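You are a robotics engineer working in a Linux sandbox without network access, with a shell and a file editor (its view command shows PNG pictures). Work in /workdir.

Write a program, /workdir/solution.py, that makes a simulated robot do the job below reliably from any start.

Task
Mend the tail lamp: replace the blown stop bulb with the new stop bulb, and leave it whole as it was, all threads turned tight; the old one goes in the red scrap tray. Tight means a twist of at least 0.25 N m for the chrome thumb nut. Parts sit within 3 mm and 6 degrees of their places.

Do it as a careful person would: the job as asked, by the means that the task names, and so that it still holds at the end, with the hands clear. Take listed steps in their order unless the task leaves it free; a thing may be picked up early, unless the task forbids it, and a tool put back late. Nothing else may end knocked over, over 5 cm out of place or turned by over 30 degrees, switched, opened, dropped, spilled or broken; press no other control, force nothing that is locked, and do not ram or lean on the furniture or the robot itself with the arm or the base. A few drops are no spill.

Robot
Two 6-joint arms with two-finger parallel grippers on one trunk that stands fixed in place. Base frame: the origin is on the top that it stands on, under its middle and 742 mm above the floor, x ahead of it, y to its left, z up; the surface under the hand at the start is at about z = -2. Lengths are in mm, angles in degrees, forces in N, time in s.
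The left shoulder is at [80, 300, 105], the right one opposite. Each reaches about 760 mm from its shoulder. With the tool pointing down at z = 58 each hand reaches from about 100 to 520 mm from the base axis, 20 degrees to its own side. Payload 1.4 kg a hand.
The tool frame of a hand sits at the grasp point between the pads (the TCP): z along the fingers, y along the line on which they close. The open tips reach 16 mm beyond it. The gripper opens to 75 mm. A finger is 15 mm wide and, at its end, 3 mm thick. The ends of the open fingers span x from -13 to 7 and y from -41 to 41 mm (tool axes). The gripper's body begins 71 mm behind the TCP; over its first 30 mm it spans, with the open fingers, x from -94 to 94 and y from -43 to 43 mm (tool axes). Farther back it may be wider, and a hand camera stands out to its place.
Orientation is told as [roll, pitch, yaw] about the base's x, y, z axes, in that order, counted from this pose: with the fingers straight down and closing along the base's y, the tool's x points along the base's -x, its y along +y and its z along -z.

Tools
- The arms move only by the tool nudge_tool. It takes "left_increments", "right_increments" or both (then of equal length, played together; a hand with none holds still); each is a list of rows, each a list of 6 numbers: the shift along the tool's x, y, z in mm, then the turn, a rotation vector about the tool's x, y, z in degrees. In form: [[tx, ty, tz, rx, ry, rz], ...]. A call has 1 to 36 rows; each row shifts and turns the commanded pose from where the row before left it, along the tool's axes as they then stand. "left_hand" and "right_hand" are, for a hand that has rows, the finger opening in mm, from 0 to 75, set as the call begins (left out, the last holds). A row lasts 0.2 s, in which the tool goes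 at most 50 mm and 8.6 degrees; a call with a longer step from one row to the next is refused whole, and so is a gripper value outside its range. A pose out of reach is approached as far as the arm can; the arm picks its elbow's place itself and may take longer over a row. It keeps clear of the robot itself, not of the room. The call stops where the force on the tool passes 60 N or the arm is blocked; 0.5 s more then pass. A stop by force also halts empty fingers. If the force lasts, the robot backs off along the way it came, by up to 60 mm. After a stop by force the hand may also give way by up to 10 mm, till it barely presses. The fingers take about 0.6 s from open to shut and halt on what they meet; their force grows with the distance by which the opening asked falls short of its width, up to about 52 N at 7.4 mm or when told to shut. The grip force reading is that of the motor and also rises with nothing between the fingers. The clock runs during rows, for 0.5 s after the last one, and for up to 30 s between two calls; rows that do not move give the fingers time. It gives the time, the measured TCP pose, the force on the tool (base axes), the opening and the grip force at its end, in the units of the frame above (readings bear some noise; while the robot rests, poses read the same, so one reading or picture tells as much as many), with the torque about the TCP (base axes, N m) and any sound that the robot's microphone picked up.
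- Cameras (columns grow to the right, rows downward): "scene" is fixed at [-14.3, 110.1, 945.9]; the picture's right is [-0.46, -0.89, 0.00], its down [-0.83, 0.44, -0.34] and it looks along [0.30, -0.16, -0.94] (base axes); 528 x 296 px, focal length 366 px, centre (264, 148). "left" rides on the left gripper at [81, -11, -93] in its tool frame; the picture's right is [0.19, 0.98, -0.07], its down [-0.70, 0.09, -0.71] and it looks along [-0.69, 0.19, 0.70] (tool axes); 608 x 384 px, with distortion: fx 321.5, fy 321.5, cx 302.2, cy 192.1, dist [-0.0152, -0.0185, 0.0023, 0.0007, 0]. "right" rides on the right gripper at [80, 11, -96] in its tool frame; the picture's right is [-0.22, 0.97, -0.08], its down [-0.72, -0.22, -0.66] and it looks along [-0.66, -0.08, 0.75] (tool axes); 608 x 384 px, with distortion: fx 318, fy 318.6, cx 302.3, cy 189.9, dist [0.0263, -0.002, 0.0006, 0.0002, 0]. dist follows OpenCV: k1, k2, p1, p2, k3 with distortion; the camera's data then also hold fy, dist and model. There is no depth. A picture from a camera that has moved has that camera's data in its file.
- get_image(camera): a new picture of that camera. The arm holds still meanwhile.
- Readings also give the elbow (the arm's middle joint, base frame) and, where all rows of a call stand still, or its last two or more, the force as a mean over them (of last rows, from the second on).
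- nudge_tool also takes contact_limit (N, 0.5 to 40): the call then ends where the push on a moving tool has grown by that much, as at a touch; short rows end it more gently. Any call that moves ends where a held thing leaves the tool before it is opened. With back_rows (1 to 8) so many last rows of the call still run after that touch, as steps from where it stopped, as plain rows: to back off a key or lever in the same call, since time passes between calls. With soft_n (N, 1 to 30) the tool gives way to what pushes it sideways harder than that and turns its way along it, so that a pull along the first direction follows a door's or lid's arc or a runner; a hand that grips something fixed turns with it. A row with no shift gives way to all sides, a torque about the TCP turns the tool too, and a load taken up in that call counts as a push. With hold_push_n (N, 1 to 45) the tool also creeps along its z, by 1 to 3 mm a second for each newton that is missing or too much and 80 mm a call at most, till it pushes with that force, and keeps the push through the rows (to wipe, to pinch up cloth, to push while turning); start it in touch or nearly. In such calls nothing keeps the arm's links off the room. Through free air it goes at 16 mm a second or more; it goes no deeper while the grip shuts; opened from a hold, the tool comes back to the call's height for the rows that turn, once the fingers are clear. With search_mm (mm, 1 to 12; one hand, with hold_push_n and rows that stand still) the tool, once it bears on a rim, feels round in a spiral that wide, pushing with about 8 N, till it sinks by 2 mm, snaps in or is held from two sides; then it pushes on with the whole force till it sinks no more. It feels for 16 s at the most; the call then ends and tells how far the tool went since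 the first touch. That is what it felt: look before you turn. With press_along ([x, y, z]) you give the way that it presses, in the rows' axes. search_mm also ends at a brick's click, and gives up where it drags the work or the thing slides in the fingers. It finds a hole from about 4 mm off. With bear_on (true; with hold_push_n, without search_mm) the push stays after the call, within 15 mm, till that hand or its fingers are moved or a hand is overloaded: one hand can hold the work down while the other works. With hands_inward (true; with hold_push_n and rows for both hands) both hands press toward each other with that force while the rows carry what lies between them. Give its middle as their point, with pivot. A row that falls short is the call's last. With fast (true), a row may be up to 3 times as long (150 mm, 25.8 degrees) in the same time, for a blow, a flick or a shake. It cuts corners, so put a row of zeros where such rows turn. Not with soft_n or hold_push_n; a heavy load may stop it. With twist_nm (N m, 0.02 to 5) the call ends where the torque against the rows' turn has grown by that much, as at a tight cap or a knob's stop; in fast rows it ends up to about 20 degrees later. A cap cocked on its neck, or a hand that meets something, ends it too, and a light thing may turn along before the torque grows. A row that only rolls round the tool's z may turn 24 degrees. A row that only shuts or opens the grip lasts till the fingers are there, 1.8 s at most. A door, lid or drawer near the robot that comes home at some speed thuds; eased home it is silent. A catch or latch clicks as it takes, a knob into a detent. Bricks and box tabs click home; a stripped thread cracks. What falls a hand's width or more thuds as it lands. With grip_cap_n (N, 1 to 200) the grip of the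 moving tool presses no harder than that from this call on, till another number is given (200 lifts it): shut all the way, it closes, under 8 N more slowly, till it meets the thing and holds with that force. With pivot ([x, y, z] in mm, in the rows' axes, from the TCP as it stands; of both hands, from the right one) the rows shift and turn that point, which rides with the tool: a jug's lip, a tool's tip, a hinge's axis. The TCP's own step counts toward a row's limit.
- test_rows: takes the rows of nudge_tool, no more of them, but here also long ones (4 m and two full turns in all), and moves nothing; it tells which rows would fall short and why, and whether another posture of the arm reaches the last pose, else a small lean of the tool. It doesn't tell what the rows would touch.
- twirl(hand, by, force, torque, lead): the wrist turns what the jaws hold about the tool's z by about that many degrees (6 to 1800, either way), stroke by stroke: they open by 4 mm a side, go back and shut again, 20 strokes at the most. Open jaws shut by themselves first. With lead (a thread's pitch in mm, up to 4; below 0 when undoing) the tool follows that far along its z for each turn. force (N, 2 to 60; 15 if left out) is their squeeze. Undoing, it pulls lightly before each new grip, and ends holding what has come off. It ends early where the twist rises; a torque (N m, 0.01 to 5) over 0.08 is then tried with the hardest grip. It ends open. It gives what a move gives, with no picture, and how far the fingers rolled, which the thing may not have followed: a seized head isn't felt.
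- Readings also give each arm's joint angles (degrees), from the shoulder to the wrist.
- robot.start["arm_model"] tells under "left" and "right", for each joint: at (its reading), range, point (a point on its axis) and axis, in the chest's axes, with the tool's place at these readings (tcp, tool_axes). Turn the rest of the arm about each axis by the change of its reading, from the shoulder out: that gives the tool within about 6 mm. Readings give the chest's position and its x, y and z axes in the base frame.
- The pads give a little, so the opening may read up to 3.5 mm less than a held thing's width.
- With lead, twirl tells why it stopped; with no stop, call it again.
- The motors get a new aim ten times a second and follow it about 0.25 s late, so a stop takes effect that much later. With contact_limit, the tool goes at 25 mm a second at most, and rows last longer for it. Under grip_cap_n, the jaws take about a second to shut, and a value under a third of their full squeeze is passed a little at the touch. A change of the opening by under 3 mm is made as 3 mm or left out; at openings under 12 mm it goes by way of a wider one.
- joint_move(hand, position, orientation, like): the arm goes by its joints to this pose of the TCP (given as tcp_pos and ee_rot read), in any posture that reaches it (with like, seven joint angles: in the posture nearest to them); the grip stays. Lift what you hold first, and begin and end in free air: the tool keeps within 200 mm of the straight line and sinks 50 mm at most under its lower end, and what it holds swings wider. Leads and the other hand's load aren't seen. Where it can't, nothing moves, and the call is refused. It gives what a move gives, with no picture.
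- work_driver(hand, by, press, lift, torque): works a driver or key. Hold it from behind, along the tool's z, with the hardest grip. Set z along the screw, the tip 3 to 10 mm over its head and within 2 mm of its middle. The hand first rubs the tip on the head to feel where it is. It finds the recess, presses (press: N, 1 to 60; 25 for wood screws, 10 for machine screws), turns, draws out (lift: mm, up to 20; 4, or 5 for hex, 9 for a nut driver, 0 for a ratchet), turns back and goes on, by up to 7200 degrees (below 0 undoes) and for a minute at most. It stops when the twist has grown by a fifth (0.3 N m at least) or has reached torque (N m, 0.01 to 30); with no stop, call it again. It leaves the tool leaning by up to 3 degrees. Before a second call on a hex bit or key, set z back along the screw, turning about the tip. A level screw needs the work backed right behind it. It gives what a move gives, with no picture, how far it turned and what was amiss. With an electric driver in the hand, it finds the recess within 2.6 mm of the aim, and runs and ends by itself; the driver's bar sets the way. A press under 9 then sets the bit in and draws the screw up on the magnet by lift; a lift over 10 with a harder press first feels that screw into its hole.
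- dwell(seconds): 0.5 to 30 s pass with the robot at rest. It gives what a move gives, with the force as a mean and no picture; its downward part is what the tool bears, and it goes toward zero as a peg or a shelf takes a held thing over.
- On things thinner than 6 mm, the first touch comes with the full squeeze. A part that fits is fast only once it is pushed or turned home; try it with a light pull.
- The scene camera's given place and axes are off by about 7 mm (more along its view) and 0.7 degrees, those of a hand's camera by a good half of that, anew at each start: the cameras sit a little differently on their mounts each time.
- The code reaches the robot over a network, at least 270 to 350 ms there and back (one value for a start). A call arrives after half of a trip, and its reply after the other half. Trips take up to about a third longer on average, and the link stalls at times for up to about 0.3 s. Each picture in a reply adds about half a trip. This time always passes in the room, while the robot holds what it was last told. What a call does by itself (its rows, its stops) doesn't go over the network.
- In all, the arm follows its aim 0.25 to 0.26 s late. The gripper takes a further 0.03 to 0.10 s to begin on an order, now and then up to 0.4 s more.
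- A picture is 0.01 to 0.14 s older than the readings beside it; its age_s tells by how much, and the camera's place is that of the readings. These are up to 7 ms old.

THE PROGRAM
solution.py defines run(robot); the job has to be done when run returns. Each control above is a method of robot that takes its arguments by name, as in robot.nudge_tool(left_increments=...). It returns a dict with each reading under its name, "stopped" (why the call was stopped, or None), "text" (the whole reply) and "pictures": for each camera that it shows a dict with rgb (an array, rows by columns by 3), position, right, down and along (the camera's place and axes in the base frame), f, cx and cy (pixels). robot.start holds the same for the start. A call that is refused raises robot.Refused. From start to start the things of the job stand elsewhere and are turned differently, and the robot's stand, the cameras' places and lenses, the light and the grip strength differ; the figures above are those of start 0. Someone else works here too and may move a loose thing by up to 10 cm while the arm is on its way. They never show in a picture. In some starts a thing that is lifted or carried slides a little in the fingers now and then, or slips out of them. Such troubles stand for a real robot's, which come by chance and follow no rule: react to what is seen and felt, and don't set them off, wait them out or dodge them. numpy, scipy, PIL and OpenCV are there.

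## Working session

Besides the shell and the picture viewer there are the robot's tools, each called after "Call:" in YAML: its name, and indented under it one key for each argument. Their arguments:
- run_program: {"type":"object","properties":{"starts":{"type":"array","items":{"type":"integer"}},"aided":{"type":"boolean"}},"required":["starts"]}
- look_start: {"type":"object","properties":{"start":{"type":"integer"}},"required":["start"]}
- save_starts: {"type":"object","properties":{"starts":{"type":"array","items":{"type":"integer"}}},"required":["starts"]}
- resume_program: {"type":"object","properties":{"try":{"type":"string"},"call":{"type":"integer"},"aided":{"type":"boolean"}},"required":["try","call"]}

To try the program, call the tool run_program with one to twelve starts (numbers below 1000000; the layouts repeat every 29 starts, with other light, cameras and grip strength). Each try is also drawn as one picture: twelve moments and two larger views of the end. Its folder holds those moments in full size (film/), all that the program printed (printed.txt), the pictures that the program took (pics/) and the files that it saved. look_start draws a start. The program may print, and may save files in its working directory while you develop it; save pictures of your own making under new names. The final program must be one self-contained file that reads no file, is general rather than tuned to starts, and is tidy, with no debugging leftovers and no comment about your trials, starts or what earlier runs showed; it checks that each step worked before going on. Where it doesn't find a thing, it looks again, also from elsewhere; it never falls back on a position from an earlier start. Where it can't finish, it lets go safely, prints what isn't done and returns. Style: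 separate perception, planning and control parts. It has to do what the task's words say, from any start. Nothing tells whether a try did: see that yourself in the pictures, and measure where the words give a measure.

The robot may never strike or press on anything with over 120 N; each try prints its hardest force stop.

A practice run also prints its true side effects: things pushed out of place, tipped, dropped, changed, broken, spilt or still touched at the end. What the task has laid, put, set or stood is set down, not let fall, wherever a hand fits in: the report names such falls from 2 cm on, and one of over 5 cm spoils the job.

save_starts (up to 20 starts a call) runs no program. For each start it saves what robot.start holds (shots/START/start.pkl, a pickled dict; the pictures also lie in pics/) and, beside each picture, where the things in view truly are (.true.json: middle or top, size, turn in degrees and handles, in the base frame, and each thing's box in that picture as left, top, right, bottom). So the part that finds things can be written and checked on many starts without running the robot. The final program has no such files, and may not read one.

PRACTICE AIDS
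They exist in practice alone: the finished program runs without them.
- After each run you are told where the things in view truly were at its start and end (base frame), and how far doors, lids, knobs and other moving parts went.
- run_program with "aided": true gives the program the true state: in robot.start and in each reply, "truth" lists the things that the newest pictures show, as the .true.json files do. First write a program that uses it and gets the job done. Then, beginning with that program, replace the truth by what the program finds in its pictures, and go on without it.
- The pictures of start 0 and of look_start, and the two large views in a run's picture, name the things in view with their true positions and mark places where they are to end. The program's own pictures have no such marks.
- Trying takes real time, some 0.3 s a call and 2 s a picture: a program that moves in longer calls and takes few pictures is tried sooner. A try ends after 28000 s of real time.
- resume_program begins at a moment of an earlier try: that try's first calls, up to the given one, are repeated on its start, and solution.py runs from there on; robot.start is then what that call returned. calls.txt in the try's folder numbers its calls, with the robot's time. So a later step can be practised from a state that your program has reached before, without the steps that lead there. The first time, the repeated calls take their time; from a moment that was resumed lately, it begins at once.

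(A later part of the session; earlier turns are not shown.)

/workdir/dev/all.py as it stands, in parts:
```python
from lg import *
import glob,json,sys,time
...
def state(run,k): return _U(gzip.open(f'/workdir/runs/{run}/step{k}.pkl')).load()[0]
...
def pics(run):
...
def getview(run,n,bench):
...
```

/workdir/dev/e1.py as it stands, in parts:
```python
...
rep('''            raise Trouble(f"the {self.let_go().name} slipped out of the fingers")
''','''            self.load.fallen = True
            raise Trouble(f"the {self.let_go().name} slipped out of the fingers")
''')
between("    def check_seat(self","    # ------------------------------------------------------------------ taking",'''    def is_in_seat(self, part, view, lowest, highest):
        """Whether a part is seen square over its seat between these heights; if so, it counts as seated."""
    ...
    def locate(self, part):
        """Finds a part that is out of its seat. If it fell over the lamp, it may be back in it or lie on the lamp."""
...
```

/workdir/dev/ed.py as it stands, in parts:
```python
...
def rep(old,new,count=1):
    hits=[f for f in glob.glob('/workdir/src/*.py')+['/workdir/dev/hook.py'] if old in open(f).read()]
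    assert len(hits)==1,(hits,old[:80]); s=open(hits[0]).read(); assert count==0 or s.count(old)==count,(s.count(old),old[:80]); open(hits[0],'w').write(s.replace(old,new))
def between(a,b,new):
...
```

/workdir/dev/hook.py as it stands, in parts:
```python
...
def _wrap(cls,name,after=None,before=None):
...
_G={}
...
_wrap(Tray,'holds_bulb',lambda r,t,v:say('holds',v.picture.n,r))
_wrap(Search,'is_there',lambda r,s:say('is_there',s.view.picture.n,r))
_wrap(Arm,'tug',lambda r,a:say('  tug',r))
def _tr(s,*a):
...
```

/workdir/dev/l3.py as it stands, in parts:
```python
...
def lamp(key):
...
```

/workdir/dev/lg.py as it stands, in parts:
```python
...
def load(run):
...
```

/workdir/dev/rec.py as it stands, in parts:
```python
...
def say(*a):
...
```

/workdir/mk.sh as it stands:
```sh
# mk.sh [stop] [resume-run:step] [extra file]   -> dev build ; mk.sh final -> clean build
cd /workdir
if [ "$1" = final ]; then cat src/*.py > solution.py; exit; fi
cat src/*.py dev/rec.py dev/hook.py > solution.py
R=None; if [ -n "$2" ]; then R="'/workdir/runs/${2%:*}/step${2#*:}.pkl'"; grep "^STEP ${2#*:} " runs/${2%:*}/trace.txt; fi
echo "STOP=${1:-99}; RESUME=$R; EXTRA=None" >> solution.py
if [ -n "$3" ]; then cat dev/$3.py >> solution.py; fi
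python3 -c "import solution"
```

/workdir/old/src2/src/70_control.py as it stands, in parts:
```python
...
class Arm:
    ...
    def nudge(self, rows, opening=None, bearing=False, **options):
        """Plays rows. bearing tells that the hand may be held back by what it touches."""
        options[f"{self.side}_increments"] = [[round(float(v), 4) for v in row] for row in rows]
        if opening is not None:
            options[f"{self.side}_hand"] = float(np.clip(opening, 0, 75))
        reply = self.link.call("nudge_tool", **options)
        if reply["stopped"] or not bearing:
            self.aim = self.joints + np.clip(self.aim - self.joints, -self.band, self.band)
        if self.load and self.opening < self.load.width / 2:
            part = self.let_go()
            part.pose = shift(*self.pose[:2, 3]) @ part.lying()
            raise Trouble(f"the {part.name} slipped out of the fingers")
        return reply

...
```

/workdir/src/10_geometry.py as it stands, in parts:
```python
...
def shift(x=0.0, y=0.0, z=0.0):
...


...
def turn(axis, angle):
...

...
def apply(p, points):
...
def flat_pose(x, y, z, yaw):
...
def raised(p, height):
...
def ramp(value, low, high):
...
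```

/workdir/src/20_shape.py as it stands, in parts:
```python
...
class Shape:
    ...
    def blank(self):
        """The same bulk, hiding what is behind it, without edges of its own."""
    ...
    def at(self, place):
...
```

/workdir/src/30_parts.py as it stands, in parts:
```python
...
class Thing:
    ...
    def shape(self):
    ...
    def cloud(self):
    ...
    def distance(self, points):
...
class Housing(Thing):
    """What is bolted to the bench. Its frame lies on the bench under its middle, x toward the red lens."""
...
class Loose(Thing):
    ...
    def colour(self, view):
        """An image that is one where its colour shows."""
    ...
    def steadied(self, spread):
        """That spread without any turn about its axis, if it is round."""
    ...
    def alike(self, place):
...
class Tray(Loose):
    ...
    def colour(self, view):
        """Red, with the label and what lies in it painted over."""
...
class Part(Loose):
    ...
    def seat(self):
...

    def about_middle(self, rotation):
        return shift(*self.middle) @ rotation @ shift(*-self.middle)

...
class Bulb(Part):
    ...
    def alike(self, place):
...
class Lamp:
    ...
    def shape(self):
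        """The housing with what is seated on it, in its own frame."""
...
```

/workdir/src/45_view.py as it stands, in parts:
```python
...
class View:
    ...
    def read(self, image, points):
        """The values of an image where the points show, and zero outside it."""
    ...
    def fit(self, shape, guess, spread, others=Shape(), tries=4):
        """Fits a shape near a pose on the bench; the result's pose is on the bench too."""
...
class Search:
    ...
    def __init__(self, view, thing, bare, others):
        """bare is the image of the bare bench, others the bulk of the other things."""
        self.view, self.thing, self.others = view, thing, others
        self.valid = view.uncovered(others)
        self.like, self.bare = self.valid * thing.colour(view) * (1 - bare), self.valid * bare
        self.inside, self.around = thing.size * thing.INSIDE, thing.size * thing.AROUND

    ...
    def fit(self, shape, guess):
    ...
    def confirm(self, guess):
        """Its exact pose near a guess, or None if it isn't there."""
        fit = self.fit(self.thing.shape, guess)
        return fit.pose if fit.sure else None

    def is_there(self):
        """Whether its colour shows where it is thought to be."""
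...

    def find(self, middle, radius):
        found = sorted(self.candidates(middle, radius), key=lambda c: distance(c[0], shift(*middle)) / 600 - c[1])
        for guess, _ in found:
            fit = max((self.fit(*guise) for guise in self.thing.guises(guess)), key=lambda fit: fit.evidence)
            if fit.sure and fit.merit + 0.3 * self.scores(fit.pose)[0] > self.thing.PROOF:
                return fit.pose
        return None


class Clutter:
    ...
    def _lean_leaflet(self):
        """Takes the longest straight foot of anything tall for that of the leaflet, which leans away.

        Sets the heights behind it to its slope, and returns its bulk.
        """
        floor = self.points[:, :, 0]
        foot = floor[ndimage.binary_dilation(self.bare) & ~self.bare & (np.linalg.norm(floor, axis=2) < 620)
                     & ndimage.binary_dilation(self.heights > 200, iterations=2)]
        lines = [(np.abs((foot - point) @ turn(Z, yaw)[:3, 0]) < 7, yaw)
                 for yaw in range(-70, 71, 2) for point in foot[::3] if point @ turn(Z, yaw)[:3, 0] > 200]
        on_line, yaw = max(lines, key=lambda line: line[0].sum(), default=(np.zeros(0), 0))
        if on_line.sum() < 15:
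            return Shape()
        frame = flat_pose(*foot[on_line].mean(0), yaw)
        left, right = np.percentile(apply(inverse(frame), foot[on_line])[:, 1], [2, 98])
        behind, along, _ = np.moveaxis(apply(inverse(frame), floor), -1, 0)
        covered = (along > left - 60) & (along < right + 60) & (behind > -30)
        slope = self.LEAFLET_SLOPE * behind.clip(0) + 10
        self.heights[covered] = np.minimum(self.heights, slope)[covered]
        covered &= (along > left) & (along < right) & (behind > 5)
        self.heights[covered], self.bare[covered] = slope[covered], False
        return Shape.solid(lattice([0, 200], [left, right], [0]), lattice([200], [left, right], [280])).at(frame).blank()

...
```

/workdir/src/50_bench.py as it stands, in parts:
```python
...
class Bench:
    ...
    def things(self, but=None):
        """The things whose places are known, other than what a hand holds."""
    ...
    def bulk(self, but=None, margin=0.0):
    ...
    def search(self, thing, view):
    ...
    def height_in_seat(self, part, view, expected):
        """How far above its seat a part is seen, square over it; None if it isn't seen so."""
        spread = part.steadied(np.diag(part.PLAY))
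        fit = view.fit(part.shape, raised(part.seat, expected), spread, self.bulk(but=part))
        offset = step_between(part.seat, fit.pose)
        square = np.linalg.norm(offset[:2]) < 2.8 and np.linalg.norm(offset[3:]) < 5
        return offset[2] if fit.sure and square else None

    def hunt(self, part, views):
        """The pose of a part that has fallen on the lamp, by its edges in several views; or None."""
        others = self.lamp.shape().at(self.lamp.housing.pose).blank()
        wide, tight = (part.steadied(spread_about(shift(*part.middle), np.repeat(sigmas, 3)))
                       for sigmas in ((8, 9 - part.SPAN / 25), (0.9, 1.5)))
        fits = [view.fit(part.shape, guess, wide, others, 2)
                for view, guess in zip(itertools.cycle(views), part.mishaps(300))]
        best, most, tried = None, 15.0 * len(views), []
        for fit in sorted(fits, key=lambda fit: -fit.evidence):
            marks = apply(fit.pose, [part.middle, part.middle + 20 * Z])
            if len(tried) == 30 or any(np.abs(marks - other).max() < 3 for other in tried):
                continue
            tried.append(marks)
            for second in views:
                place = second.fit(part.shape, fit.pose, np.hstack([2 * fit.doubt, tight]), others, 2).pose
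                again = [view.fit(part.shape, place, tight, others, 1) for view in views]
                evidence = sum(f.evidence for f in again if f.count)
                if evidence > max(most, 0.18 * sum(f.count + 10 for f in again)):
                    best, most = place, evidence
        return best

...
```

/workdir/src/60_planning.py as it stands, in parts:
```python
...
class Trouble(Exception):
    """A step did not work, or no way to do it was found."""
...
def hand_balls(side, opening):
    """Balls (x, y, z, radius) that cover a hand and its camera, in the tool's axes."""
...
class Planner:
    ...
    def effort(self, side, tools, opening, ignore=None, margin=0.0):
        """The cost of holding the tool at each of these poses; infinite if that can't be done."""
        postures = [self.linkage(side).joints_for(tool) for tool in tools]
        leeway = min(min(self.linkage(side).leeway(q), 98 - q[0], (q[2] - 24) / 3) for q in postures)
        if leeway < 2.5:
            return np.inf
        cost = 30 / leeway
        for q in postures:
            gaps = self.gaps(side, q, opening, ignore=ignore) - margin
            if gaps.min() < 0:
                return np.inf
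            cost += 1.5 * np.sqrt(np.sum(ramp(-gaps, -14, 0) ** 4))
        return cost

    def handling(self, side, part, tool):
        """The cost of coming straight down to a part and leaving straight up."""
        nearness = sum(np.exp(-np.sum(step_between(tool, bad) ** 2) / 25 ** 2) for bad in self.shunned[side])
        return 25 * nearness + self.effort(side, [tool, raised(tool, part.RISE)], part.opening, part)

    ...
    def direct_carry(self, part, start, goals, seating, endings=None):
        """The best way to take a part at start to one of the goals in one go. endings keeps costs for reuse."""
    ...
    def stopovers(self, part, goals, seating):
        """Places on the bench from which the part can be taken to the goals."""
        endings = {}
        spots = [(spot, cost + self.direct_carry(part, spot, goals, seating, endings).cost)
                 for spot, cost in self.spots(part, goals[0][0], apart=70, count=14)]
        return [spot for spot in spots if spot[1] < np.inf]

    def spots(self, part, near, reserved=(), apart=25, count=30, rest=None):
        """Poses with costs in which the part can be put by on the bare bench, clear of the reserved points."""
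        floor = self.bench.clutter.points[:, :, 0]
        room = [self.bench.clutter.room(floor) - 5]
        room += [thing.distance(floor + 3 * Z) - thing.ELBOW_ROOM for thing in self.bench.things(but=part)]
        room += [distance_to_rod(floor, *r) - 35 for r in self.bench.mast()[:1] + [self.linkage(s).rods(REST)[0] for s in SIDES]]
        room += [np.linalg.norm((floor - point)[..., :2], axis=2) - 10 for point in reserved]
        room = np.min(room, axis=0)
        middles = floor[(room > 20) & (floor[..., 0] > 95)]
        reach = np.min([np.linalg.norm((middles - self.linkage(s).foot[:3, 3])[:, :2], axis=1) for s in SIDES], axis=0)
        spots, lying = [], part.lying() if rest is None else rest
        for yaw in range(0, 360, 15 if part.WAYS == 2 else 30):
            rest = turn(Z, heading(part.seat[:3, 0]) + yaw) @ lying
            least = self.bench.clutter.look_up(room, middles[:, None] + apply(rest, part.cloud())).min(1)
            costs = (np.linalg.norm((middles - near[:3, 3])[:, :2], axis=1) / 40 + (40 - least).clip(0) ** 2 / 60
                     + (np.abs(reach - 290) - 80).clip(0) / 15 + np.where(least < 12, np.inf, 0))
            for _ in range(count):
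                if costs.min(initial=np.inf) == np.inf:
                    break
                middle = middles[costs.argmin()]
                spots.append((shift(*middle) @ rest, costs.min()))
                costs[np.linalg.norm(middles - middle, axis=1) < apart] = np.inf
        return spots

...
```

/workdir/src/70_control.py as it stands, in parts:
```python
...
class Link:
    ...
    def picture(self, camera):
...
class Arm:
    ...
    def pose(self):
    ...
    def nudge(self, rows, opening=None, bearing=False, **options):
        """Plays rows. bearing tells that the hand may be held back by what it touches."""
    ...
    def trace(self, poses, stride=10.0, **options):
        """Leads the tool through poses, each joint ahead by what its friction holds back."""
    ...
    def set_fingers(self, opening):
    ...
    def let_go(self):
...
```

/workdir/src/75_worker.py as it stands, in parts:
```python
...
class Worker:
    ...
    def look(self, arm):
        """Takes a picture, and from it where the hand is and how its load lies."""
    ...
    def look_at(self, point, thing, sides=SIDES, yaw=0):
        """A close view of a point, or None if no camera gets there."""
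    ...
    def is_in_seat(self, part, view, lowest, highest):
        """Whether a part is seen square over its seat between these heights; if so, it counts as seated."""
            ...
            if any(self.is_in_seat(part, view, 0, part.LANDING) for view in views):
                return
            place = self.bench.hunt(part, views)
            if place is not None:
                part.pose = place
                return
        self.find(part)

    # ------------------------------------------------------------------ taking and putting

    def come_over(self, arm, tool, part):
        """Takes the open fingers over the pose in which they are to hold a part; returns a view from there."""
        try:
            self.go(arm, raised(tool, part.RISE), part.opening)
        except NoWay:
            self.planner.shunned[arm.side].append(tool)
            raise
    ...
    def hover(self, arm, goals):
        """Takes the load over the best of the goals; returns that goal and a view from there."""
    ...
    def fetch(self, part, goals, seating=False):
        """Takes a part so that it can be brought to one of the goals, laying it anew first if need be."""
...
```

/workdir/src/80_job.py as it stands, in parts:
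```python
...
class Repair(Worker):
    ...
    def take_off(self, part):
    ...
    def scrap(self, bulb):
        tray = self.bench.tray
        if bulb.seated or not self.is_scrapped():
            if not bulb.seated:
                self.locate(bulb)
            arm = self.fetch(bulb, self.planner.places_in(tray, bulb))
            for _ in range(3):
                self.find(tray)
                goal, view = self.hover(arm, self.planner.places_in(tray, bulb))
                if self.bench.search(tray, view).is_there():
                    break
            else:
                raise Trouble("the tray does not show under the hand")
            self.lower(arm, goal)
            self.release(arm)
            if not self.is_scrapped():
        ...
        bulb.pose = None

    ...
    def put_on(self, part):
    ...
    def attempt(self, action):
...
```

```bash
cd /workdir && cat > /tmp/e.py <<'E'
import sys; sys.path.insert(0,'/workdir/dev')
from ed import *
rep('''        cost = 30 / leeway
''','''        cost, comfort = 30 / leeway, 12 + np.linalg.norm(hand_balls(side, round(opening))[:, :3], axis=1) / 10
''')
rep("np.sqrt(np.sum(ramp(-gaps, -14, 0) ** 4))","np.linalg.norm(((comfort - gaps).clip(0) / 14) ** 2)")
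rep('''        """The cost of coming straight down to a part and leaving straight up."""''','''        """The cost of coming straight down to a part and leaving straight up; once it is held, less room will do."""''')
rep('''        return 25 * nearness + self.effort(side, [tool, raised(tool, part.RISE)], part.opening, part)''','''        margin = 0.0 if part.in_hand is None else -3.0
        return 25 * nearness + self.effort(side, [tool, raised(tool, part.RISE)], part.opening, part, margin)''')
between('''        """Places on the bench from which the part''','''    def spots(self''','''        """Places on the bench from which the part can be taken to the goals, even if it rolls a little."""
        endings, spots = {}, []
        for spot, cost in self.spots(part, goals[0][0], apart=70, count=14):
            for way in (9, -9):
                if cost < np.inf:
                    rolled = spot @ shift(y=way) @ turn(spot[2, :3], way)
                    cost += self.direct_carry(part, rolled, goals, seating, endings).cost / 2
            spots.append((spot, cost))
        return [spot for spot in spots if spot[1] < np.inf]

''')
rep("frame = flat_pose(*foot[on_line].mean(0), yaw)","frame = flat_pose(*foot[on_line].mean(0), yaw) @ shift(-self.CELL)")
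rep("self.load.fallen = True\n            raise Trouble(f\"the {self.let_go().name} slipped out of the fingers\")","part = self.let_go()\n            part.fallen = True\n            raise Trouble(f\"the {part.name} slipped out of the fingers\")")
E
python3 /tmp/e.py; cat > dev/x5.py <<'E'
def _drop(j,arm):
    p=arm.load; arm.load=None; arm.set_fingers(p.width+10); arm.nudge([arm.STILL]*3); arm.load=p
    try: arm.set_fingers(0); say('DROP failed'); 
    except Trouble: pass
def EXTRA(j):
    n=j.bench.lamp.nuts[0]; goals=[(p,0.) for p in n.alike(n.seat)]
    for off,tilt in (((-2,1),0),((2,1.5),0),((-3,-1),0),((0,2),0),((-1,0),0)):
        say('DROPTEST',off,tilt)
        def go():
            if not n.seated: j.locate(n)
            if n.seated: j.take_off(n)
            arm=j.fetch(n,goals,True); j.hover(arm,[(p@shift(z=4),0.) for p in n.alike(n.seat@shift(*off))]); _drop(j,arm)
        j.attempt(go)
    j.attempt(lambda:j.take_off(n))
E
sh mk.sh 99 020_start120:9 x5
```

```text
STEP 9 put back the nut at the red end call 395 t 1075.6 cpu 156
```

Call:
resume_program:
  try: "020_start120"
  call: 395
  aided: true

```text
start 120: the program ran to its end; ended at 2181 s after 346 calls; force stops 0; side effects: none; picture: runs/023_start120/film.png
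truly, at the start (base frame, mm): amber tail lens middle [242.0, 6.0, 64.0], turned -86.0 degrees; red tail lens middle [247.0, -72.0, 64.0], turned -86.0 degrees; chrome lamp surround middle [245.0, -33.0, 53.0], turned -86.0 degrees; new stop bulb middle [357.0, 6.0, 7.0], turned 90.0 degrees; chrome thumb nut middle [237.0, 80.0, 66.0], turned -154.0 degrees; chrome thumb nut middle [252.0, -147.0, 64.0], turned -86.0 degrees; red scrap tray inside top [251.0, 179.0, 0.0], turned -109.0 degrees; red scrap tray middle [251.0, 179.0, 9.0], turned -109.0 degrees; tail lamp leaflet middle [497.0, -83.0, 122.0], turned -90.0 degrees; insulating tape roll middle [595.0, -515.0, 6.0], turned -85.0 degrees; bearing grease tub middle [553.0, 624.0, 37.0], turned -78.0 degrees; primer aerosol middle [578.0, -627.0, 88.0], turned -94.0 degrees
truly, at the end (base frame, mm): amber tail lens middle [242.0, 6.0, 64.0], turned -86.0 degrees; red tail lens middle [247.0, -72.0, 64.0], turned -86.0 degrees; chrome lamp surround middle [244.0, -33.0, 53.0], turned -86.0 degrees; chrome thumb nut middle [126.0, 104.0, 3.0], turned -95.0 degrees; chrome thumb nut middle [159.0, -55.0, 3.0], turned -127.0 degrees; blown stop bulb middle [248.0, 174.0, 11.0], turned 1.0 degrees; red scrap tray inside top [251.0, 179.0, 0.0], turned -109.0 degrees; red scrap tray middle [251.0, 179.0, 9.0], turned -109.0 degrees; spares block middle [223.0, -373.0, 8.0], turned -118.0 degrees; tail lamp leaflet middle [501.0, -83.0, 122.0], turned -89.0 degrees
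```

```bash
cd /workdir && cat > dev/d.sh <<'E'
grep '^DROP\|^TROUBLE\|^hunt\|^carry\|^confirm\|^hover\|^STEP\|^END\|Error\|heard\|^inseat' /workdir/runs/$1*/trace.txt | grep -v '^inseat.*NO' | sed 's/ at the \(red\|amber\) end//; s/array//g; s/^  #.*>>//' | cut -c1-${2:-150}
E
sed -i 's/^def _p(T): return None if T is None else f.{T\[:3,3\].round(1)}/def _p(T): return None if T is None else f'"'"'{np.array2string(T[:3,3],precision=1,suppress_small=True)}/' dev/hook.py; sh dev/d.sh 023
```

```text
DROPTEST (-2, 1) 0
confirm nut 398 m0.64 score 0.8 [160.2 -58.   -1.2] tilt 0.1 yaw 0.0  ERR [ 0.9  1.2 -0.3] ttilt 0
carry nut right 6.9 direct [160.2 -58.1  18.3] tilt 0.1 yaw 120.0 0.3 s
confirm nut 400 m0.70/77 score 0.6 [157.9 -59.4   0.6] tilt 0.1 yaw 120.0 [-2.2 -1.3  1.8]  ERR [-1.3 -0.1  1.4] ttilt 0
hover nut [ 254.1 -149.9   65.3] tilt 0.0 yaw 3.4 q [ 35.   3. 104.  72.  92.  29.]
TROUBLE 416 the nut slipped out of the fingers
DROPTEST (2, 1.5) 0
hunt nut [418, 420, 422] [ 262.  -132.4   76.3] tilt 179.6 yaw 173.6  ERR [-0.7  0.5  1.3] ttilt 180 76 s; truth [(([128., 100.,   7.]), 0), (([ 263.,
carry nut right 16.4 RELAY [ 265.4 -140.2   77.4] tilt 45.0 yaw -66.0 32.1 s
confirm nut 425 m0.68/98 score 0.0 [ 262.4 -132.5   76. ] tilt 179.6 yaw 113.6 [ 0.4 -0.  -0.3]  ERR [-0.3  0.5  1. ] ttilt 180
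hover nut [ 280.4 -217.4   12.1] tilt 90.0 yaw 93.4 q [  0.  -6. 133.  55.  45. -94.]
confirm nut 443 m0.53 score 0.33 [ 282.4 -217.4   12.1] tilt 89.8 yaw 99.3  ERR [ 2.1 -0.   0.6] ttilt 90
carry nut right 26.2 RELAY [ 287.3 -209.2   22.5] tilt 30.0 yaw 98.6 42.6 s
confirm nut 445 m0.45/91 score 0.46 [ 281.  -217.1   11.7] tilt 89.7 yaw 179.1 [-1.4  0.3 -0.4]  ERR [1.8 0.4 0.2] ttilt 90
hover nut [ 350.3 -195.2    5.4] tilt 45.0 yaw 93.4 q [  5.  10. 117.  53.  47. -90.]
confirm nut 466 m0.63 score 0.89 [ 3.540e+02 -1.892e+02  1.000e-01] tilt 0.1 yaw -0.0  ERR [ 3.5 -0.7  0.9] ttilt 0
carry nut right 6.0 direct [ 353.9 -189.2   19.6] tilt 0.1 yaw 90.0 0.2 s
confirm nut 468 m0.67/76 score 0.85 [ 352.3 -188.    -1.1] tilt 0.1 yaw 90.0 [-1.6  1.2 -1.2]  ERR [ 1.9  0.5 -0.3] ttilt 0
hover nut [ 254.8 -153.7   65.3] tilt 0.0 yaw 33.4 q [ 38.   3. 104.  70.  92.   4.]
TROUBLE 486 the nut slipped out of the fingers
DROPTEST (-3, -1) 0
hunt nut [488, 490, 492] None  83 s; truth [(([128., 100.,   7.]), 0), (([ 316., -169.,   12.]), 90)]
confirm nut 494 m0.45 score 0.65 [ 310.6 -169.    10.4] tilt 89.9 yaw -16.2  ERR [ 2.3 -1.3 -1.1] ttilt 90
confirm nut 496 m0.52 score 0.67 [ 328.7 -172.1   12.2] tilt 90.0 yaw -15.6  ERR [ 5.9 -1.3  0.7] ttilt 90
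TROUBLE 496 the nut can't be reached
confirm nut 498 m0.48 score 0.5 [ 309.3 -169.2   12.1] tilt 90.0 yaw -4.0  ERR [ 1.1 -1.   0.6] ttilt 90
carry nut right 18.1 RELAY [ 319.7 -170.7   23.7] tilt 15.0 yaw -8.0 35.8 s
confirm nut 501 m0.49/87 score 0.47 [ 308.6 -168.8   13.8] tilt 89.9 yaw -6.0 [-0.8  0.4  1.7]  ERR [ 0.4 -0.2  2.3] ttilt 90
hover nut [ 278.6 -222.8    2.8] tilt 25.0 yaw 63.4 q [ -2. -27. 151.  29.  48. -56.]
confirm nut 518 m0.67 score 0.89 [ 2.739e+02 -2.264e+02 -1.000e-01] tilt 0.2 yaw -0.0  ERR [ 1.7 -0.4  0.8] ttilt 0
carry nut right 5.9 direct [ 273.9 -226.5   19.4] tilt 0.2 yaw -0.0 0.1 s
confirm nut 520 m0.64/78 score 0.89 [ 273.1 -227.7   -0. ] tilt 0.2 yaw -0.0 [-0.8 -1.3  0. ]  ERR [ 0.9 -1.7  0.8] ttilt 0
hover nut [ 252.  -148.8   65.2] tilt 0.0 yaw 3.4 q [ 35.   1. 106.  70.  92.  30.]
TROUBLE 534 the nut slipped out of the fingers
DROPTEST (0, 2) 0
inseat nut 537 m0.74/66  [ 0.45  0.64  6.47 -0.23  0.3   0.  ]  ERR [ 1.2 -0.2  0.5] ttilt 0
carry surround right 13.3 direct [246.4 -37.8  69.8] tilt 0.0 yaw 93.4 4.2 s
inseat nut 544 m0.73/79  [-0.    0.    5.44 -0.42  0.65  0.  ]  ERR [ 0.6  0.1 -0.5] ttilt 0
hover nut [160. -60.   0.] tilt 0.0 yaw 93.4 q [ 73.   8. 112.  57.  91. -22.]
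confirm nut 571 m0.70/77 score 0.8 [159.7 -59.4   0.3] tilt 0.1 yaw 93.4 [-0.3  0.6  0.3]  ERR [ 0.4 -0.1  1.1] ttilt 0
carry nut right 6.0 direct [159.7 -59.4  19.8] tilt 0.1 yaw 93.4 0.3 s
confirm nut 573 m0.71/77 score 0.78 [159.9 -60.    0.6] tilt 0.1 yaw 93.4 [ 0.2 -0.6  0.3]  ERR [ 0.6 -0.7  1.4] ttilt 0
hover nut [ 255.2 -151.6   65.2] tilt 0.0 yaw 3.4 q [ 35.   2. 106.  70.  92.  30.]
TROUBLE 588 the nut slipped out of the fingers
DROPTEST (-1, 0) 0
hunt nut [591, 593, 595] [ 275.1 -127.3   76.9] tilt 178.5 yaw 171.5  ERR [ 1.2 -1.2  2. ] ttilt 180 90 s; truth [(([128., 100.,   7.]), 0), (([ 274.,
carry nut right 15.4 RELAY [ 278.2 -135.2   77.8] tilt 46.4 yaw -69.1 41.1 s
confirm nut 598 m0.66/105 score 0.0 [ 275.8 -126.2   76.6] tilt 178.6 yaw 111.5 [ 0.7  1.1 -0.3]  ERR [ 1.8 -0.   1.7] ttilt 180
hover nut [ 280.4 -217.4   12. ] tilt 90.0 yaw 93.4 q [  0.  -6. 132.  57.  46. -95.]
confirm nut 617 m0.54 score 0.35 [ 284.3 -215.5   11. ] tilt 89.7 yaw 99.5  ERR [ 2.8  0.8 -0.5] ttilt 90
carry nut right 26.9 RELAY [ 289.1 -207.4   21.4] tilt 30.0 yaw 99.0 41.8 s
confirm nut 619 m0.46/94 score 0.37 [ 282.5 -215.8   10.4] tilt 89.4 yaw -179.8 [-1.8 -0.2 -0.6]  ERR [ 2.   0.7 -1. ] ttilt 90
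hover nut [ 350.3 -195.2    5.4] tilt 45.0 yaw 93.4 q [  5.   9. 118.  53.  47. -89.]
confirm nut 640 m0.61 score 0.89 [ 3.528e+02 -1.892e+02 -2.000e-01] tilt 0.1 yaw -0.0  ERR [2.4 0.3 0.7] ttilt 0
carry nut right 6.0 direct [ 352.8 -189.3   19.3] tilt 0.1 yaw -60.0 0.2 s
confirm nut 642 m0.68/76 score 0.89 [ 3.522e+02 -1.899e+02 -3.000e-01] tilt 0.1 yaw -60.0 [-0.6 -0.6 -0.2]  ERR [ 1.7 -0.4  0.5] ttilt 0
TROUBLE 652 the nut slipped out of the fingers
hunt nut [654, 656, 658] [ 306.9 -159.2   -0.5] tilt 0.8 yaw -18.1  ERR [ 1.3 -0.1  0.4] ttilt 0 76 s; truth [(([128., 100.,   7.]), 0), (([ 306., -15
carry nut right 7.1 direct [ 306.9 -159.5   19. ] tilt 0.8 yaw -48.1 0.1 s
confirm nut 661 m0.69/78 score 0.83 [ 307.6 -158.5    1. ] tilt 0.7 yaw -48.1 [0.7 0.7 1.5]  ERR [2.  0.6 1.9] ttilt 0
hover nut [ 253.1 -150.6   65.1] tilt 0.0 yaw 3.4 q [ 34.   3. 104.  72.  91.  30.]
TROUBLE 676 the nut slipped out of the fingers
hunt nut [679, 681, 683] [ 257.4 -142.4   73. ] tilt 86.4 yaw 18.7  ERR [ 1.8 -0.4  1. ] ttilt 90 91 s; truth [(([128., 100.,   7.]), 0), (([ 258., -1
carry surround right 13.3 direct [246.4 -37.8  69.7] tilt 0.0 yaw 93.4 4.7 s
carry nut right 12.0 RELAY [ 256.8 -141.4   83.5] tilt 33.9 yaw 76.1 62.5 s
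confirm nut 685 m0.55/114 score 0.0 [ 257.3 -143.7   73.6] tilt 86.6 yaw 17.5 [-0.1 -1.3  0.6]  ERR [ 1.6 -1.7  1.5] ttilt 90
hover nut [160.4 -67.4  12. ] tilt 90.0 yaw 93.4 q [ 64. -17. 138.  31.  77. -27.]
confirm nut 702 m0.51 score 0.87 [165.8 -54.9  11.1] tilt 89.8 yaw 87.1  ERR [ 0.9  0.8 -0.5] ttilt 90
carry nut right 18.5 RELAY [165.  -44.5  22.7] tilt 14.8 yaw 94.2 49.6 s
confirm nut 705 m0.43/85 score 0.48 [166.  -55.3  10.9] tilt 89.8 yaw 86.5 [ 0.2 -0.4 -0.2]  ERR [ 1.2  0.4 -0.7] ttilt 90
hover nut [ 121.7 -102.6    2.8] tilt 25.0 yaw 123.4 q [ 47. -25. 149.  40.  44. -70.]
confirm nut 723 m0.64 score 0.89 [ 1.248e+02 -9.790e+01 -1.000e-01] tilt 0.2 yaw -0.0  ERR [ 0.7 -0.9  0.7] ttilt 0
carry nut right 8.3 direct [124.7 -98.   19.4] tilt 0.2 yaw 90.0 1.2 s
confirm nut 725 m0.71/77 score 0.78 [124.1 -97.4   0.3] tilt 0.1 yaw 90.0 [-0.6  0.6  0.4]  ERR [ 0.1 -0.3  1.1] ttilt 0
hover nut [160. -60.   0.] tilt 0.0 yaw 93.4 q [ 74.   9. 113.  56.  92. -21.]
confirm nut 741 m0.72/78 score 0.74 [ 1.607e+02 -6.020e+01  1.000e-01] tilt 0.1 yaw 93.4 [ 0.7 -0.2  0.1]  ERR [ 0.4 -0.9  1. ] ttilt 0
END 741
```

```bash
cd /workdir; awk '/#648 /{on=1} /#654 /{on=0} on' runs/023_start120/trace.txt | cut -c1-200; python3 - <<'E'
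import sys; sys.path.insert(0,'/workdir/dev')
from lg import *
last=None
for n,kw,d in load('023_start120'):
    for t in d.get('truth') or []:
        if 'leaflet' in t['name'] and t['centre']!=last: last=t['centre']; print(d.get('n'),last)
E
grep -n "^def _p" dev/hook.py
```

```text
  #648 nudge right=12 t=1891.1 [ 348.3 -185.2   40.4] [ -0.8  -1.7 -58.9] [ 0.9  0.9 -1.4] w 23.0 26.2 
  #649 nudge right=1 t=1892.2 [ 349.9 -184.4   42.6] [ -0.1  -1.9 -58.9] [ 1.8  0.  -1. ] w 23.0 25.9 
  #650 get_i camera=right 
sight 650 right m0.80/50 play [0. 0. 0. 0. 0. 0.] size 257.7 z 2.8
inhand nut at the red end [(0.71, 64), (0.72, 65)] [-1.03 -0.14 -0.18  0.04  0.73  0.  ]  ERR [ 1.7 -0.3  0. ] ttilt 0
  #651 nudge right=3 t=1896.0 [ 348.8 -185.1   67.2] [ -0.8  -1.8 -59. ] [ 0.6  0.4 -1.8] w 23.0 25.7 
  #652 nudge right=9 t=1898.4 [ 290.5 -150.8   97.8] [ -0.4  -2.5 -19.4] [-0.7 -0.9 -0.2] w 0.3 0.1 >> stopped in row 6 (right hand): the held thing left the tool; the commanded pose is now the measur
TROUBLE 652 the nut at the red end slipped out of the fingers
  #653 nudge right=4 right_hand=75.0 t=1900.4 [ 249.6 -129.   142.9] [  7.6  -4.5 -36.3] [ 1.6 -0.2  0.2] w 74.9 0.1 
None [497.0, -83.0, 122.0]
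505 [499.0, -83.0, 122.0]
506 [501.0, -83.0, 122.0]
9:def _p(T): return None if T is None else f'{np.array2string(T[:3,3],precision=1,suppress_small=True)} tilt {angle_between(T[:3,2],Z):.1f} yaw {heading(T[:3,0]):.1f}'
```

```bash
cd /workdir && cat > dev/x6.py <<'E'
def _drop(j,arm):
    p=arm.load; arm.load=None; arm.set_fingers(min(75,p.width+12)); arm.nudge([arm.STILL]*3); arm.load=p
    try: arm.set_fingers(0); say('DROP failed'); 
    except Trouble: pass
def _tests(j,n,L):
    goals=[(p,0.) for p in n.alike(n.seat)]
    for off,yaw in L:
        say('DROPTEST',n.name,off,yaw)
        def go():
            if not n.seated: j.locate(n)
            arm=j.fetch(n,goals,True); j.hover(arm,[(p@turn(Z,yaw),0.) for p in n.alike(n.seat@shift(*off))]); _drop(j,arm)
        j.attempt(go)
def EXTRA(j):
    l=j.bench.lamp
    _tests(j,l.lens,(((1,1,0),2),((8,9,10),15),((0,-27,10),30)))
    j.attempt(lambda:j.put_on(l.lens)); j.attempt(lambda:j.take_off(l.lens))
    _tests(j,l.old_bulb,(((1,1,0),0),((3,-3,0),0),((45,3,5),0),((0,-60,20),0)))
    j.attempt(lambda:j.scrap(l.old_bulb))
E
sh mk.sh 99 020_start120:4 x6
```

```text
STEP 4 take off the red lens call 208 t 674.9 cpu 94
```

Call:
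resume_program:
  try: "020_start120"
  call: 208
  aided: true

```text
start 120: the program crashed; ended at 1283 s after 160 calls; force stops 0; side effects: none; picture: runs/024_start120/film.png
truly, at the start (base frame, mm): amber tail lens middle [242.0, 6.0, 64.0], turned -86.0 degrees; red tail lens middle [247.0, -72.0, 64.0], turned -86.0 degrees; chrome lamp surround middle [245.0, -33.0, 53.0], turned -86.0 degrees; new stop bulb middle [357.0, 6.0, 7.0], turned 90.0 degrees; chrome thumb nut middle [237.0, 80.0, 66.0], turned -154.0 degrees; chrome thumb nut middle [252.0, -147.0, 64.0], turned -86.0 degrees; red scrap tray inside top [251.0, 179.0, 0.0], turned -109.0 degrees; red scrap tray middle [251.0, 179.0, 9.0], turned -109.0 degrees; tail lamp leaflet middle [497.0, -83.0, 122.0], turned -90.0 degrees; insulating tape roll middle [595.0, -515.0, 6.0], turned -85.0 degrees; bearing grease tub middle [553.0, 624.0, 37.0], turned -78.0 degrees; primer aerosol middle [578.0, -627.0, 88.0], turned -94.0 degrees
truly, at the end (base frame, mm): amber tail lens middle [-4.0, -74.0, 19.0], turned -161.0 degrees; red tail lens middle [364.0, -56.0, 15.0], turned 176.0 degrees; chrome lamp surround middle [280.0, -313.0, 17.0], turned -117.0 degrees; new stop bulb middle [361.0, 6.0, 7.0], turned 26.0 degrees; amber flasher bulb middle [242.0, 6.0, 51.0], turned -86.0 degrees; chrome thumb nut middle [126.0, 104.0, 3.0], turned -95.0 degrees; chrome thumb nut middle [156.0, -49.0, 3.0], turned -58.0 degrees; blown stop bulb middle [247.0, -72.0, 51.0], turned -86.0 degrees; red scrap tray inside top [251.0, 179.0, 0.0], turned -109.0 degrees; tail lamp leaflet middle [497.0, -83.0, 122.0], turned -90.0 degrees; red scrap tray middle [251.0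, 179.0, 9.0], turned -109.0 degrees; spares block middle [223.0, -373.0, 8.0], turned -118.0 degrees
Traceback (most recent call last):
  File "solution.py", line 2420, in run
    try: EXTRA(job) if EXTRA else job.run()
         ~~~~~^^^^^
  File "solution.py", line 2439, in EXTRA
    j.attempt(lambda:j.put_on(l.lens)); j.attempt(lambda:j.take_off(l.lens))
                                        ~~~~~~~~~^^^^^^^^^^^^^^^^^^^^^^^^^^^
  File "solution.py", line 2297, in attempt
    return action()
  File "solution.py", line 2439, in <lambda>
    j.attempt(lambda:j.put_on(l.lens)); j.attempt(lambda:j.take_off(l.lens))
                                                         ~~~~~~~~~~^^^^^^^^
  File "solution.py", line 2217, in take_off
    self.put_by(self.unscrew(part) if isinstance(part, Nut) and part.seated else self.fetch(part, spots), spots)
                                                                                 ~~~~~~~~~~^^^^^^^^^^^^^
  File "solution.py", line 2052, in fetch
    arm = self.pick(part, carry)
  File "solution.py", line 1981, in pick
    self.clasp(arm, part, force)
    ~~~~~~~~~~^^^^^^^^^^^^^^^^^^
  File "solution.py", line 1968, in clasp
    raise Trouble(f"the fingers missed the {part.name}")
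<run_path>.Trouble: the fingers missed the red lens
```

```bash
cd /workdir && sh dev/d.sh 024 170
```

```text
DROPTEST red lens (1, 1, 0) 2
carry red lens right 4.5 direct [248.7 -77.2  75.3] tilt 0.0 yaw 93.4 0.0 s
hover red lens [249.8 -78.1  49.3] tilt 0.0 yaw 95.4 q [ 57.  12.  93.  73.  91. -40.]
TROUBLE 226 the red lens slipped out of the fingers
DROPTEST red lens (8, 9, 10) 15
hunt red lens [229, 231, 233] [242.8 -77.4  51.1] tilt 7.1 yaw 97.4  ERR [ 0.4  0.  -0.9] ttilt 9 163 s; truth [(([240., -78.,  71.]), 9)]
carry red lens right 4.0 direct [239.7 -77.9  76.9] tilt 7.1 yaw 97.4 0.0 s
confirm red lens 235 m0.67/177 score 0.0 [243.7 -76.6  51.8] tilt 8.5 yaw 97.2 [0.9 0.8 0.7]  ERR [ 0.9  0.8 -0.3] ttilt 9
hover red lens [258.2 -84.6  59.3] tilt 0.0 yaw 108.4 q [ 56.   9.  95.  74.  91. -54.]
TROUBLE 249 the red lens slipped out of the fingers
DROPTEST red lens (0, -27, 10) 30
hunt red lens [252, 254, 257] [243.5   1.3  50. ] tilt 0.6 yaw 93.4  ERR [-121.5   63.    50. ] ttilt 180 160 s; truth [(([365., -62.,  19.]), 180)]
carry red lens right 7.0 direct [243.9  -0.3  76.8] tilt 9.8 yaw 93.3 0.0 s
confirm red lens 259 m0.00/0 score 0.0 NO [243.5   1.3  50. ] tilt 0.6 yaw 93.4  
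TROUBLE 259 the red lens is no longer where it was
hunt red lens [262, 264, 266] [243.5   1.6  49.8] tilt 0.5 yaw 93.4  ERR [-121.6   63.2   49.9] ttilt 180 155 s; truth [(([365., -62.,  19.]), 180)]
carry red lens right 6.9 direct [243.8  -0.1  76.7] tilt 9.9 yaw 93.3 0.1 s
confirm red lens 268 m0.00/0 score 0.0 NO [243.5   1.6  49.8] tilt 0.5 yaw 93.4  
TROUBLE 268 the red lens is no longer where it was
hunt red lens [271, 273, 275] [243.6   1.6  49.7] tilt 0.4 yaw 93.4  ERR [-121.5   63.2   49.8] ttilt 180 155 s; truth [(([365., -62.,  19.]), 180)]
carry red lens right 6.9 direct [243.8  -0.1  76.6] tilt 9.9 yaw 93.3 0.0 s
confirm red lens 277 m0.00/0 score 0.0 NO [243.6   1.6  49.7] tilt 0.4 yaw 93.4  
TROUBLE 277 the red lens is no longer where it was
hunt red lens [280, 282, 284] [243.6   1.6  49.8] tilt 0.1 yaw 93.5  ERR [-121.6   63.2   49.8] ttilt 180 145 s; truth [(([365., -62.,  19.]), 180)]
carry red lens right 6.9 direct [243.7  -0.2  76.6] tilt 10.0 yaw 93.5 0.0 s
confirm red lens 286 m0.00/0 score 0.0 NO [243.6   1.6  49.8] tilt 0.1 yaw 93.5  
TROUBLE 286 the red lens is no longer where it was
hunt red lens [289, 291, 293] [244.1   0.6  49.7] tilt 1.7 yaw 94.2  ERR [-121.4   62.7   49.8] ttilt 180 141 s; truth [(([365., -62.,  19.]), 180)]
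carry red lens right 7.0 direct [243.9  -0.4  76.6] tilt 8.5 yaw 94.3 0.0 s
confirm red lens 295 m0.85/30 score 0.0 [244.3   0.8  49.8] tilt 1.7 yaw 93.2 [0.3 0.2 0. ]  ERR [-121.1   62.9   49.8] ttilt 180
hover red lens [221.8 -78.7  59.2] tilt 0.0 yaw 123.4 q [ 59.   1.  99.  75.  83. -65.]
TROUBLE 312 the red lens slipped out of the fingers
hunt red lens [315, 317, 321] [ 230.1 -106.8   52. ] tilt 43.7 yaw 99.5  ERR [-122.3  -45.2   46.9] ttilt 180 128 s; truth [(([365., -62.,  19.]), 180)]
TROUBLE 321 the red lens can't be reached
inseat red lens 328 m0.44/107  [-0.22 -1.65 -1.93 -1.45  1.62  0.22]  ERR [-117.7  -15.8   47.2] ttilt 180
carry red lens right 11.4 direct [248.7 -77.   75.1] tilt 0.0 yaw 93.4 1.1 s
TROUBLE 336 the fingers missed the red lens
carry red lens right 11.4 direct [248.7 -77.   75.1] tilt 0.0 yaw 93.4 1.3 s
TROUBLE 344 the fingers missed the red lens
carry red lens right 11.4 direct [248.7 -77.   75.1] tilt 0.0 yaw 93.4 1.1 s
TROUBLE 352 the fingers missed the red lens
carry red lens right 11.4 direct [248.7 -77.   75.1] tilt 0.0 yaw 93.4 1.2 s
TROUBLE 359 the fingers missed the red lens
carry red lens right 11.4 direct [248.7 -77.   75.1] tilt 0.0 yaw 93.4 1.0 s
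TROUBLE 368 the fingers missed the red lens
```

```bash
cd /workdir && cat > dev/h5.py <<'E'
from all import *
import re,collections
R=collections.defaultdict(list)
for run in sorted(glob.glob('/workdir/runs/022_*')):
    run=run.split('/')[-1]; tr=open(f'/workdir/runs/{run}/trace.txt').read()
    S={int(a):int(b) for a,b in re.findall(r'^STEP (\d+) .* call (\d+)',tr,re.M)}
    for name,m,c in re.findall(r'^inseat (\w+ ?\w*).* m(\S+)/(\d+)  ',tr,re.M): R['T '+name[:6]].append(float(m)*int(c)/(int(c)+10))
    for k,names in ((3,['nuts']),(4,['nuts','surround']),(5,['nuts','surround','lens']),(6,['lens','old_bulb']),(7,['nuts','surround'])):
        j=state(run,k); b=j.bench; l=b.lamp
        ns=[n for n in pics(run) if S[k]<n<=S[k+1] and pics(run)[n][0]!='scene']
        if k==6: ns=[n for n in pics(run) if S[5]+12<n<=S[7] and pics(run)[n][0]!='scene'][:-5]
        for n in ns:
            v=getview(run,n,b)
            for p in [q for x in names for q in (l.nuts if x=='nuts' else [getattr(l,x)])]:
                if np.linalg.norm(v.camera[:3,3]-p.seat[:3,3])>300: continue
                f=v.fit(p.shape,raised(p.seat,p.LANDING/2),p.steadied(np.diag(p.PLAY)),b.bulk(but=p))
                if f.count>20: R['F '+p.name[:6]].append(f.merit)
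    pics.cache_clear()
for k in sorted(R): print(k,len(R[k]),np.percentile(R[k],[0,10,50,90,97,100]).round(2))
E
python3 dev/h5.py
```

```text
F blown  10 [0.12 0.15 0.18 0.29 0.3  0.31]
F nut at 77 [0.02 0.08 0.13 0.2  0.25 0.31]
F red le 37 [0.21 0.29 0.37 0.45 0.54 0.67]
F surrou 68 [0.06 0.17 0.31 0.47 0.54 0.57]
T new bu 12 [0.45 0.49 0.53 0.68 0.69 0.7 ]
T nut at 48 [0.47 0.53 0.62 0.69 0.71 0.74]
T red le 6 [0.63 0.66 0.7  0.74 0.76 0.76]
T surrou 7 [0.57 0.62 0.72 0.82 0.83 0.84]
```

```bash
cd /workdir && cat > /tmp/e.py <<'E'
import sys; sys.path.insert(0,'/workdir/dev')
from ed import *
rep('''        self.like, self.bare = self.valid * thing.colour(view) * (1 - bare), self.valid * bare
''','''        self.tinted = self.valid * thing.colour(view)
        self.like, self.bare = self.tinted * (1 - bare), self.valid * bare
''')
between('''        return fit.pose if fit.sure else None''','''    def find(self, middle''','''        return fit.pose if fit.sure and self.has_colour(fit.pose) else None

    def has_colour(self, place):
        """Whether its colour shows at that pose, as far as nothing hides it."""
        points = apply(place, self.inside)
        return self.view.read(self.tinted, points).sum() >= 0.65 * self.view.read(self.valid, points).sum()

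''')
rep("self.bench.search(tray, view).is_there()","self.bench.search(tray, view).has_colour(tray.pose)")
rep("_wrap(Search,'is_there',lambda r,s:say('is_there',s.view.picture.n,r))\n","_wrap(Search,'has_colour',lambda r,s,p:r or _G.get('hunting') or say('NOCOLOUR',s.thing.name,s.view.picture.n))\n_wrap(Bench,'hunt',lambda *a:_G.update(hunting=0),lambda *a:_G.update(hunting=1))\n")
rep("return offset[2] if fit.sure and square else None","return offset[2] if fit.sure and square and self.search(part, view).has_colour(fit.pose) else None")
rep('''        best, most, tried = None, 15.0 * len(views), []
''','''        searches = [self.search(part, view) for view in views]

        def possible(place):
            gaps = np.min([thing.distance(apply(place, part.cloud())) for thing in self.things(but=part)], axis=0)
            return np.mean(gaps < 0) < 0.3 and all(search.has_colour(place) for search in searches)

        best, most, tried = None, 15.0 * len(views), []
''')
rep('''for other in tried):
''','''for other in tried) or not possible(fit.pose):
''') if 0 else None
rep("if evidence > max(most, 0.18 * sum(f.count + 10 for f in again)):","if evidence > max(most, 0.18 * sum(f.count + 10 for f in again)) and possible(place):")
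rep('''        others = self.lamp.shape().at(self.lamp.housing.pose).blank()
''','''        others = self.lamp.shape().at(self.lamp.housing.pose).blank()
        others += self.lamp.amber_lens.bulk(1).at(self.lamp.amber_lens.pose)
''')
between('''    def is_in_seat(''','''    # ------------------------------------------------------------------ taking and putting''','''    def is_in_seat(self, part, views, lowest, highest, needed=1):
        """Whether so many views show a part square over its seat, between these heights; then it counts as seated."""
        heights = (self.bench.height_in_seat(part, view, (lowest + highest) / 2) for view in views if view)
        heights = (h for h in heights if h is not None and lowest - self.LEEWAY < h < highest + self.LEEWAY)
        heights = list(itertools.islice(heights, needed))
        part.seated = len(heights) == needed
        if part.seated:
            part.pose, part.fallen = raised(part.seat, np.clip(np.mean(heights), lowest, highest)), False
        return part.seated

    def check_seat(self, part, lowest, highest):
        """Sees that a part is in its seat, if need be from other sides too."""
        part.pose = raised(part.seat, highest)
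        part.go_astray()
        views = (self.look(self.busy) if yaw is None else self.look_at(part.pose[:3, 3], part, yaw=yaw)
                 for yaw in (None, 0, 70))
        if not self.is_in_seat(part, views, lowest, highest):
            raise Trouble(f"the {part.name} does not sit right")

    def locate(self, part):
        """Finds a part that is out of its seat. If it fell over the lamp, it may be back in it or lie on the lamp."""
        point = apply(part.pose, part.middle) * (X + Y) + Housing.PLATE_TOP * Z
        if part.fallen and self.bench.lamp.housing.distance(point) < 45 + part.SPAN:
            views = list(filter(None, (self.look_at(point, part, yaw=yaw) for yaw in (-90, 0, 90))))
            places = (self.bench.search(part, view).find(point, 200) for view in views)
            on_bench = next((place for place in places if place is not None), None)
            if on_bench is not None:
                part.pose = on_bench
            elif self.is_in_seat(part, views, 0, part.LANDING, needed=2):
                return
            elif (on_lamp := self.bench.hunt(part, views)) is not None:
                part.pose = on_lamp
                return
        self.find(part)

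''')
rep('''            part = self.let_go()
            part.fallen = True
''','''            part = self.let_go()
            part.go_astray()
''')
rep('''            raise Trouble(f"the fingers missed''','''            part.go_astray()
            raise Trouble(f"the fingers missed''')
rep('''    def about_middle(''','''    def go_astray(self):
        """Notes that it may now lie anyhow, somewhere near its pose."""
        self.seated, self.fallen = False, True

    def about_middle(''')
E
python3 /tmp/e.py; python3 --version; sed -i 's/(((1,1,0),2),((8,9,10),15),((0,-27,10),30))/(((1,1,0),2),((8,9,10),15),((0,-27,10),30))/' dev/x6.py; sh mk.sh 99 020_start120:4 x6
```

```text
Python 3.13.15
STEP 4 take off the red lens call 208 t 674.9 cpu 94
```

Call:
resume_program:
  try: "020_start120"
  call: 208
  aided: true

```text
start 120: the program crashed; ended at 1811 s after 324 calls; force stops 0; side effects: none; picture: runs/025_start120/film.png
truly, at the start (base frame, mm): amber tail lens middle [242.0, 6.0, 64.0], turned -86.0 degrees; red tail lens middle [247.0, -72.0, 64.0], turned -86.0 degrees; chrome lamp surround middle [245.0, -33.0, 53.0], turned -86.0 degrees; new stop bulb middle [357.0, 6.0, 7.0], turned 90.0 degrees; chrome thumb nut middle [237.0, 80.0, 66.0], turned -154.0 degrees; chrome thumb nut middle [252.0, -147.0, 64.0], turned -86.0 degrees; red scrap tray inside top [251.0, 179.0, 0.0], turned -109.0 degrees; red scrap tray middle [251.0, 179.0, 9.0], turned -109.0 degrees; tail lamp leaflet middle [497.0, -83.0, 122.0], turned -90.0 degrees; insulating tape roll middle [595.0, -515.0, 6.0], turned -85.0 degrees; bearing grease tub middle [553.0, 624.0, 37.0], turned -78.0 degrees; primer aerosol middle [578.0, -627.0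, 88.0], turned -94.0 degrees
truly, at the end (base frame, mm): 
Traceback (most recent call last):
  File "solution.py", line 2440, in run
    try: EXTRA(job) if EXTRA else job.run()
         ~~~~~^^^^^
  File "solution.py", line 2459, in EXTRA
    j.attempt(lambda:j.put_on(l.lens)); j.attempt(lambda:j.take_off(l.lens))
    ~~~~~~~~~^^^^^^^^^^^^^^^^^^^^^^^^^
  File "solution.py", line 2316, in attempt
    return action()
  File "solution.py", line 2459, in <lambda>
    j.attempt(lambda:j.put_on(l.lens)); j.attempt(lambda:j.take_off(l.lens))
                     ~~~~~~~~^^^^^^^^
  File "solution.py", line 2284, in put_on
    self.seat(part)
    ~~~~~~~~~^^^^^^
  File "solution.py", line 2116, in seat
    arm = self.fetch(part, goals, seating=True)
  File "solution.py", line 2070, in fetch
    carry = self.planner.carry(part, goals, seating)
  File "solution.py", line 2375, in g
    t=_time.process_time(); r=f(*a,**k); _G['dt']=_time.process_time()-t
                              ~^^^^^^^^
  File "solution.py", line 1511, in carry
    raise Trouble(f"the {part.name} can't be reached")
<run_path>.Trouble: the red lens can't be reached
```

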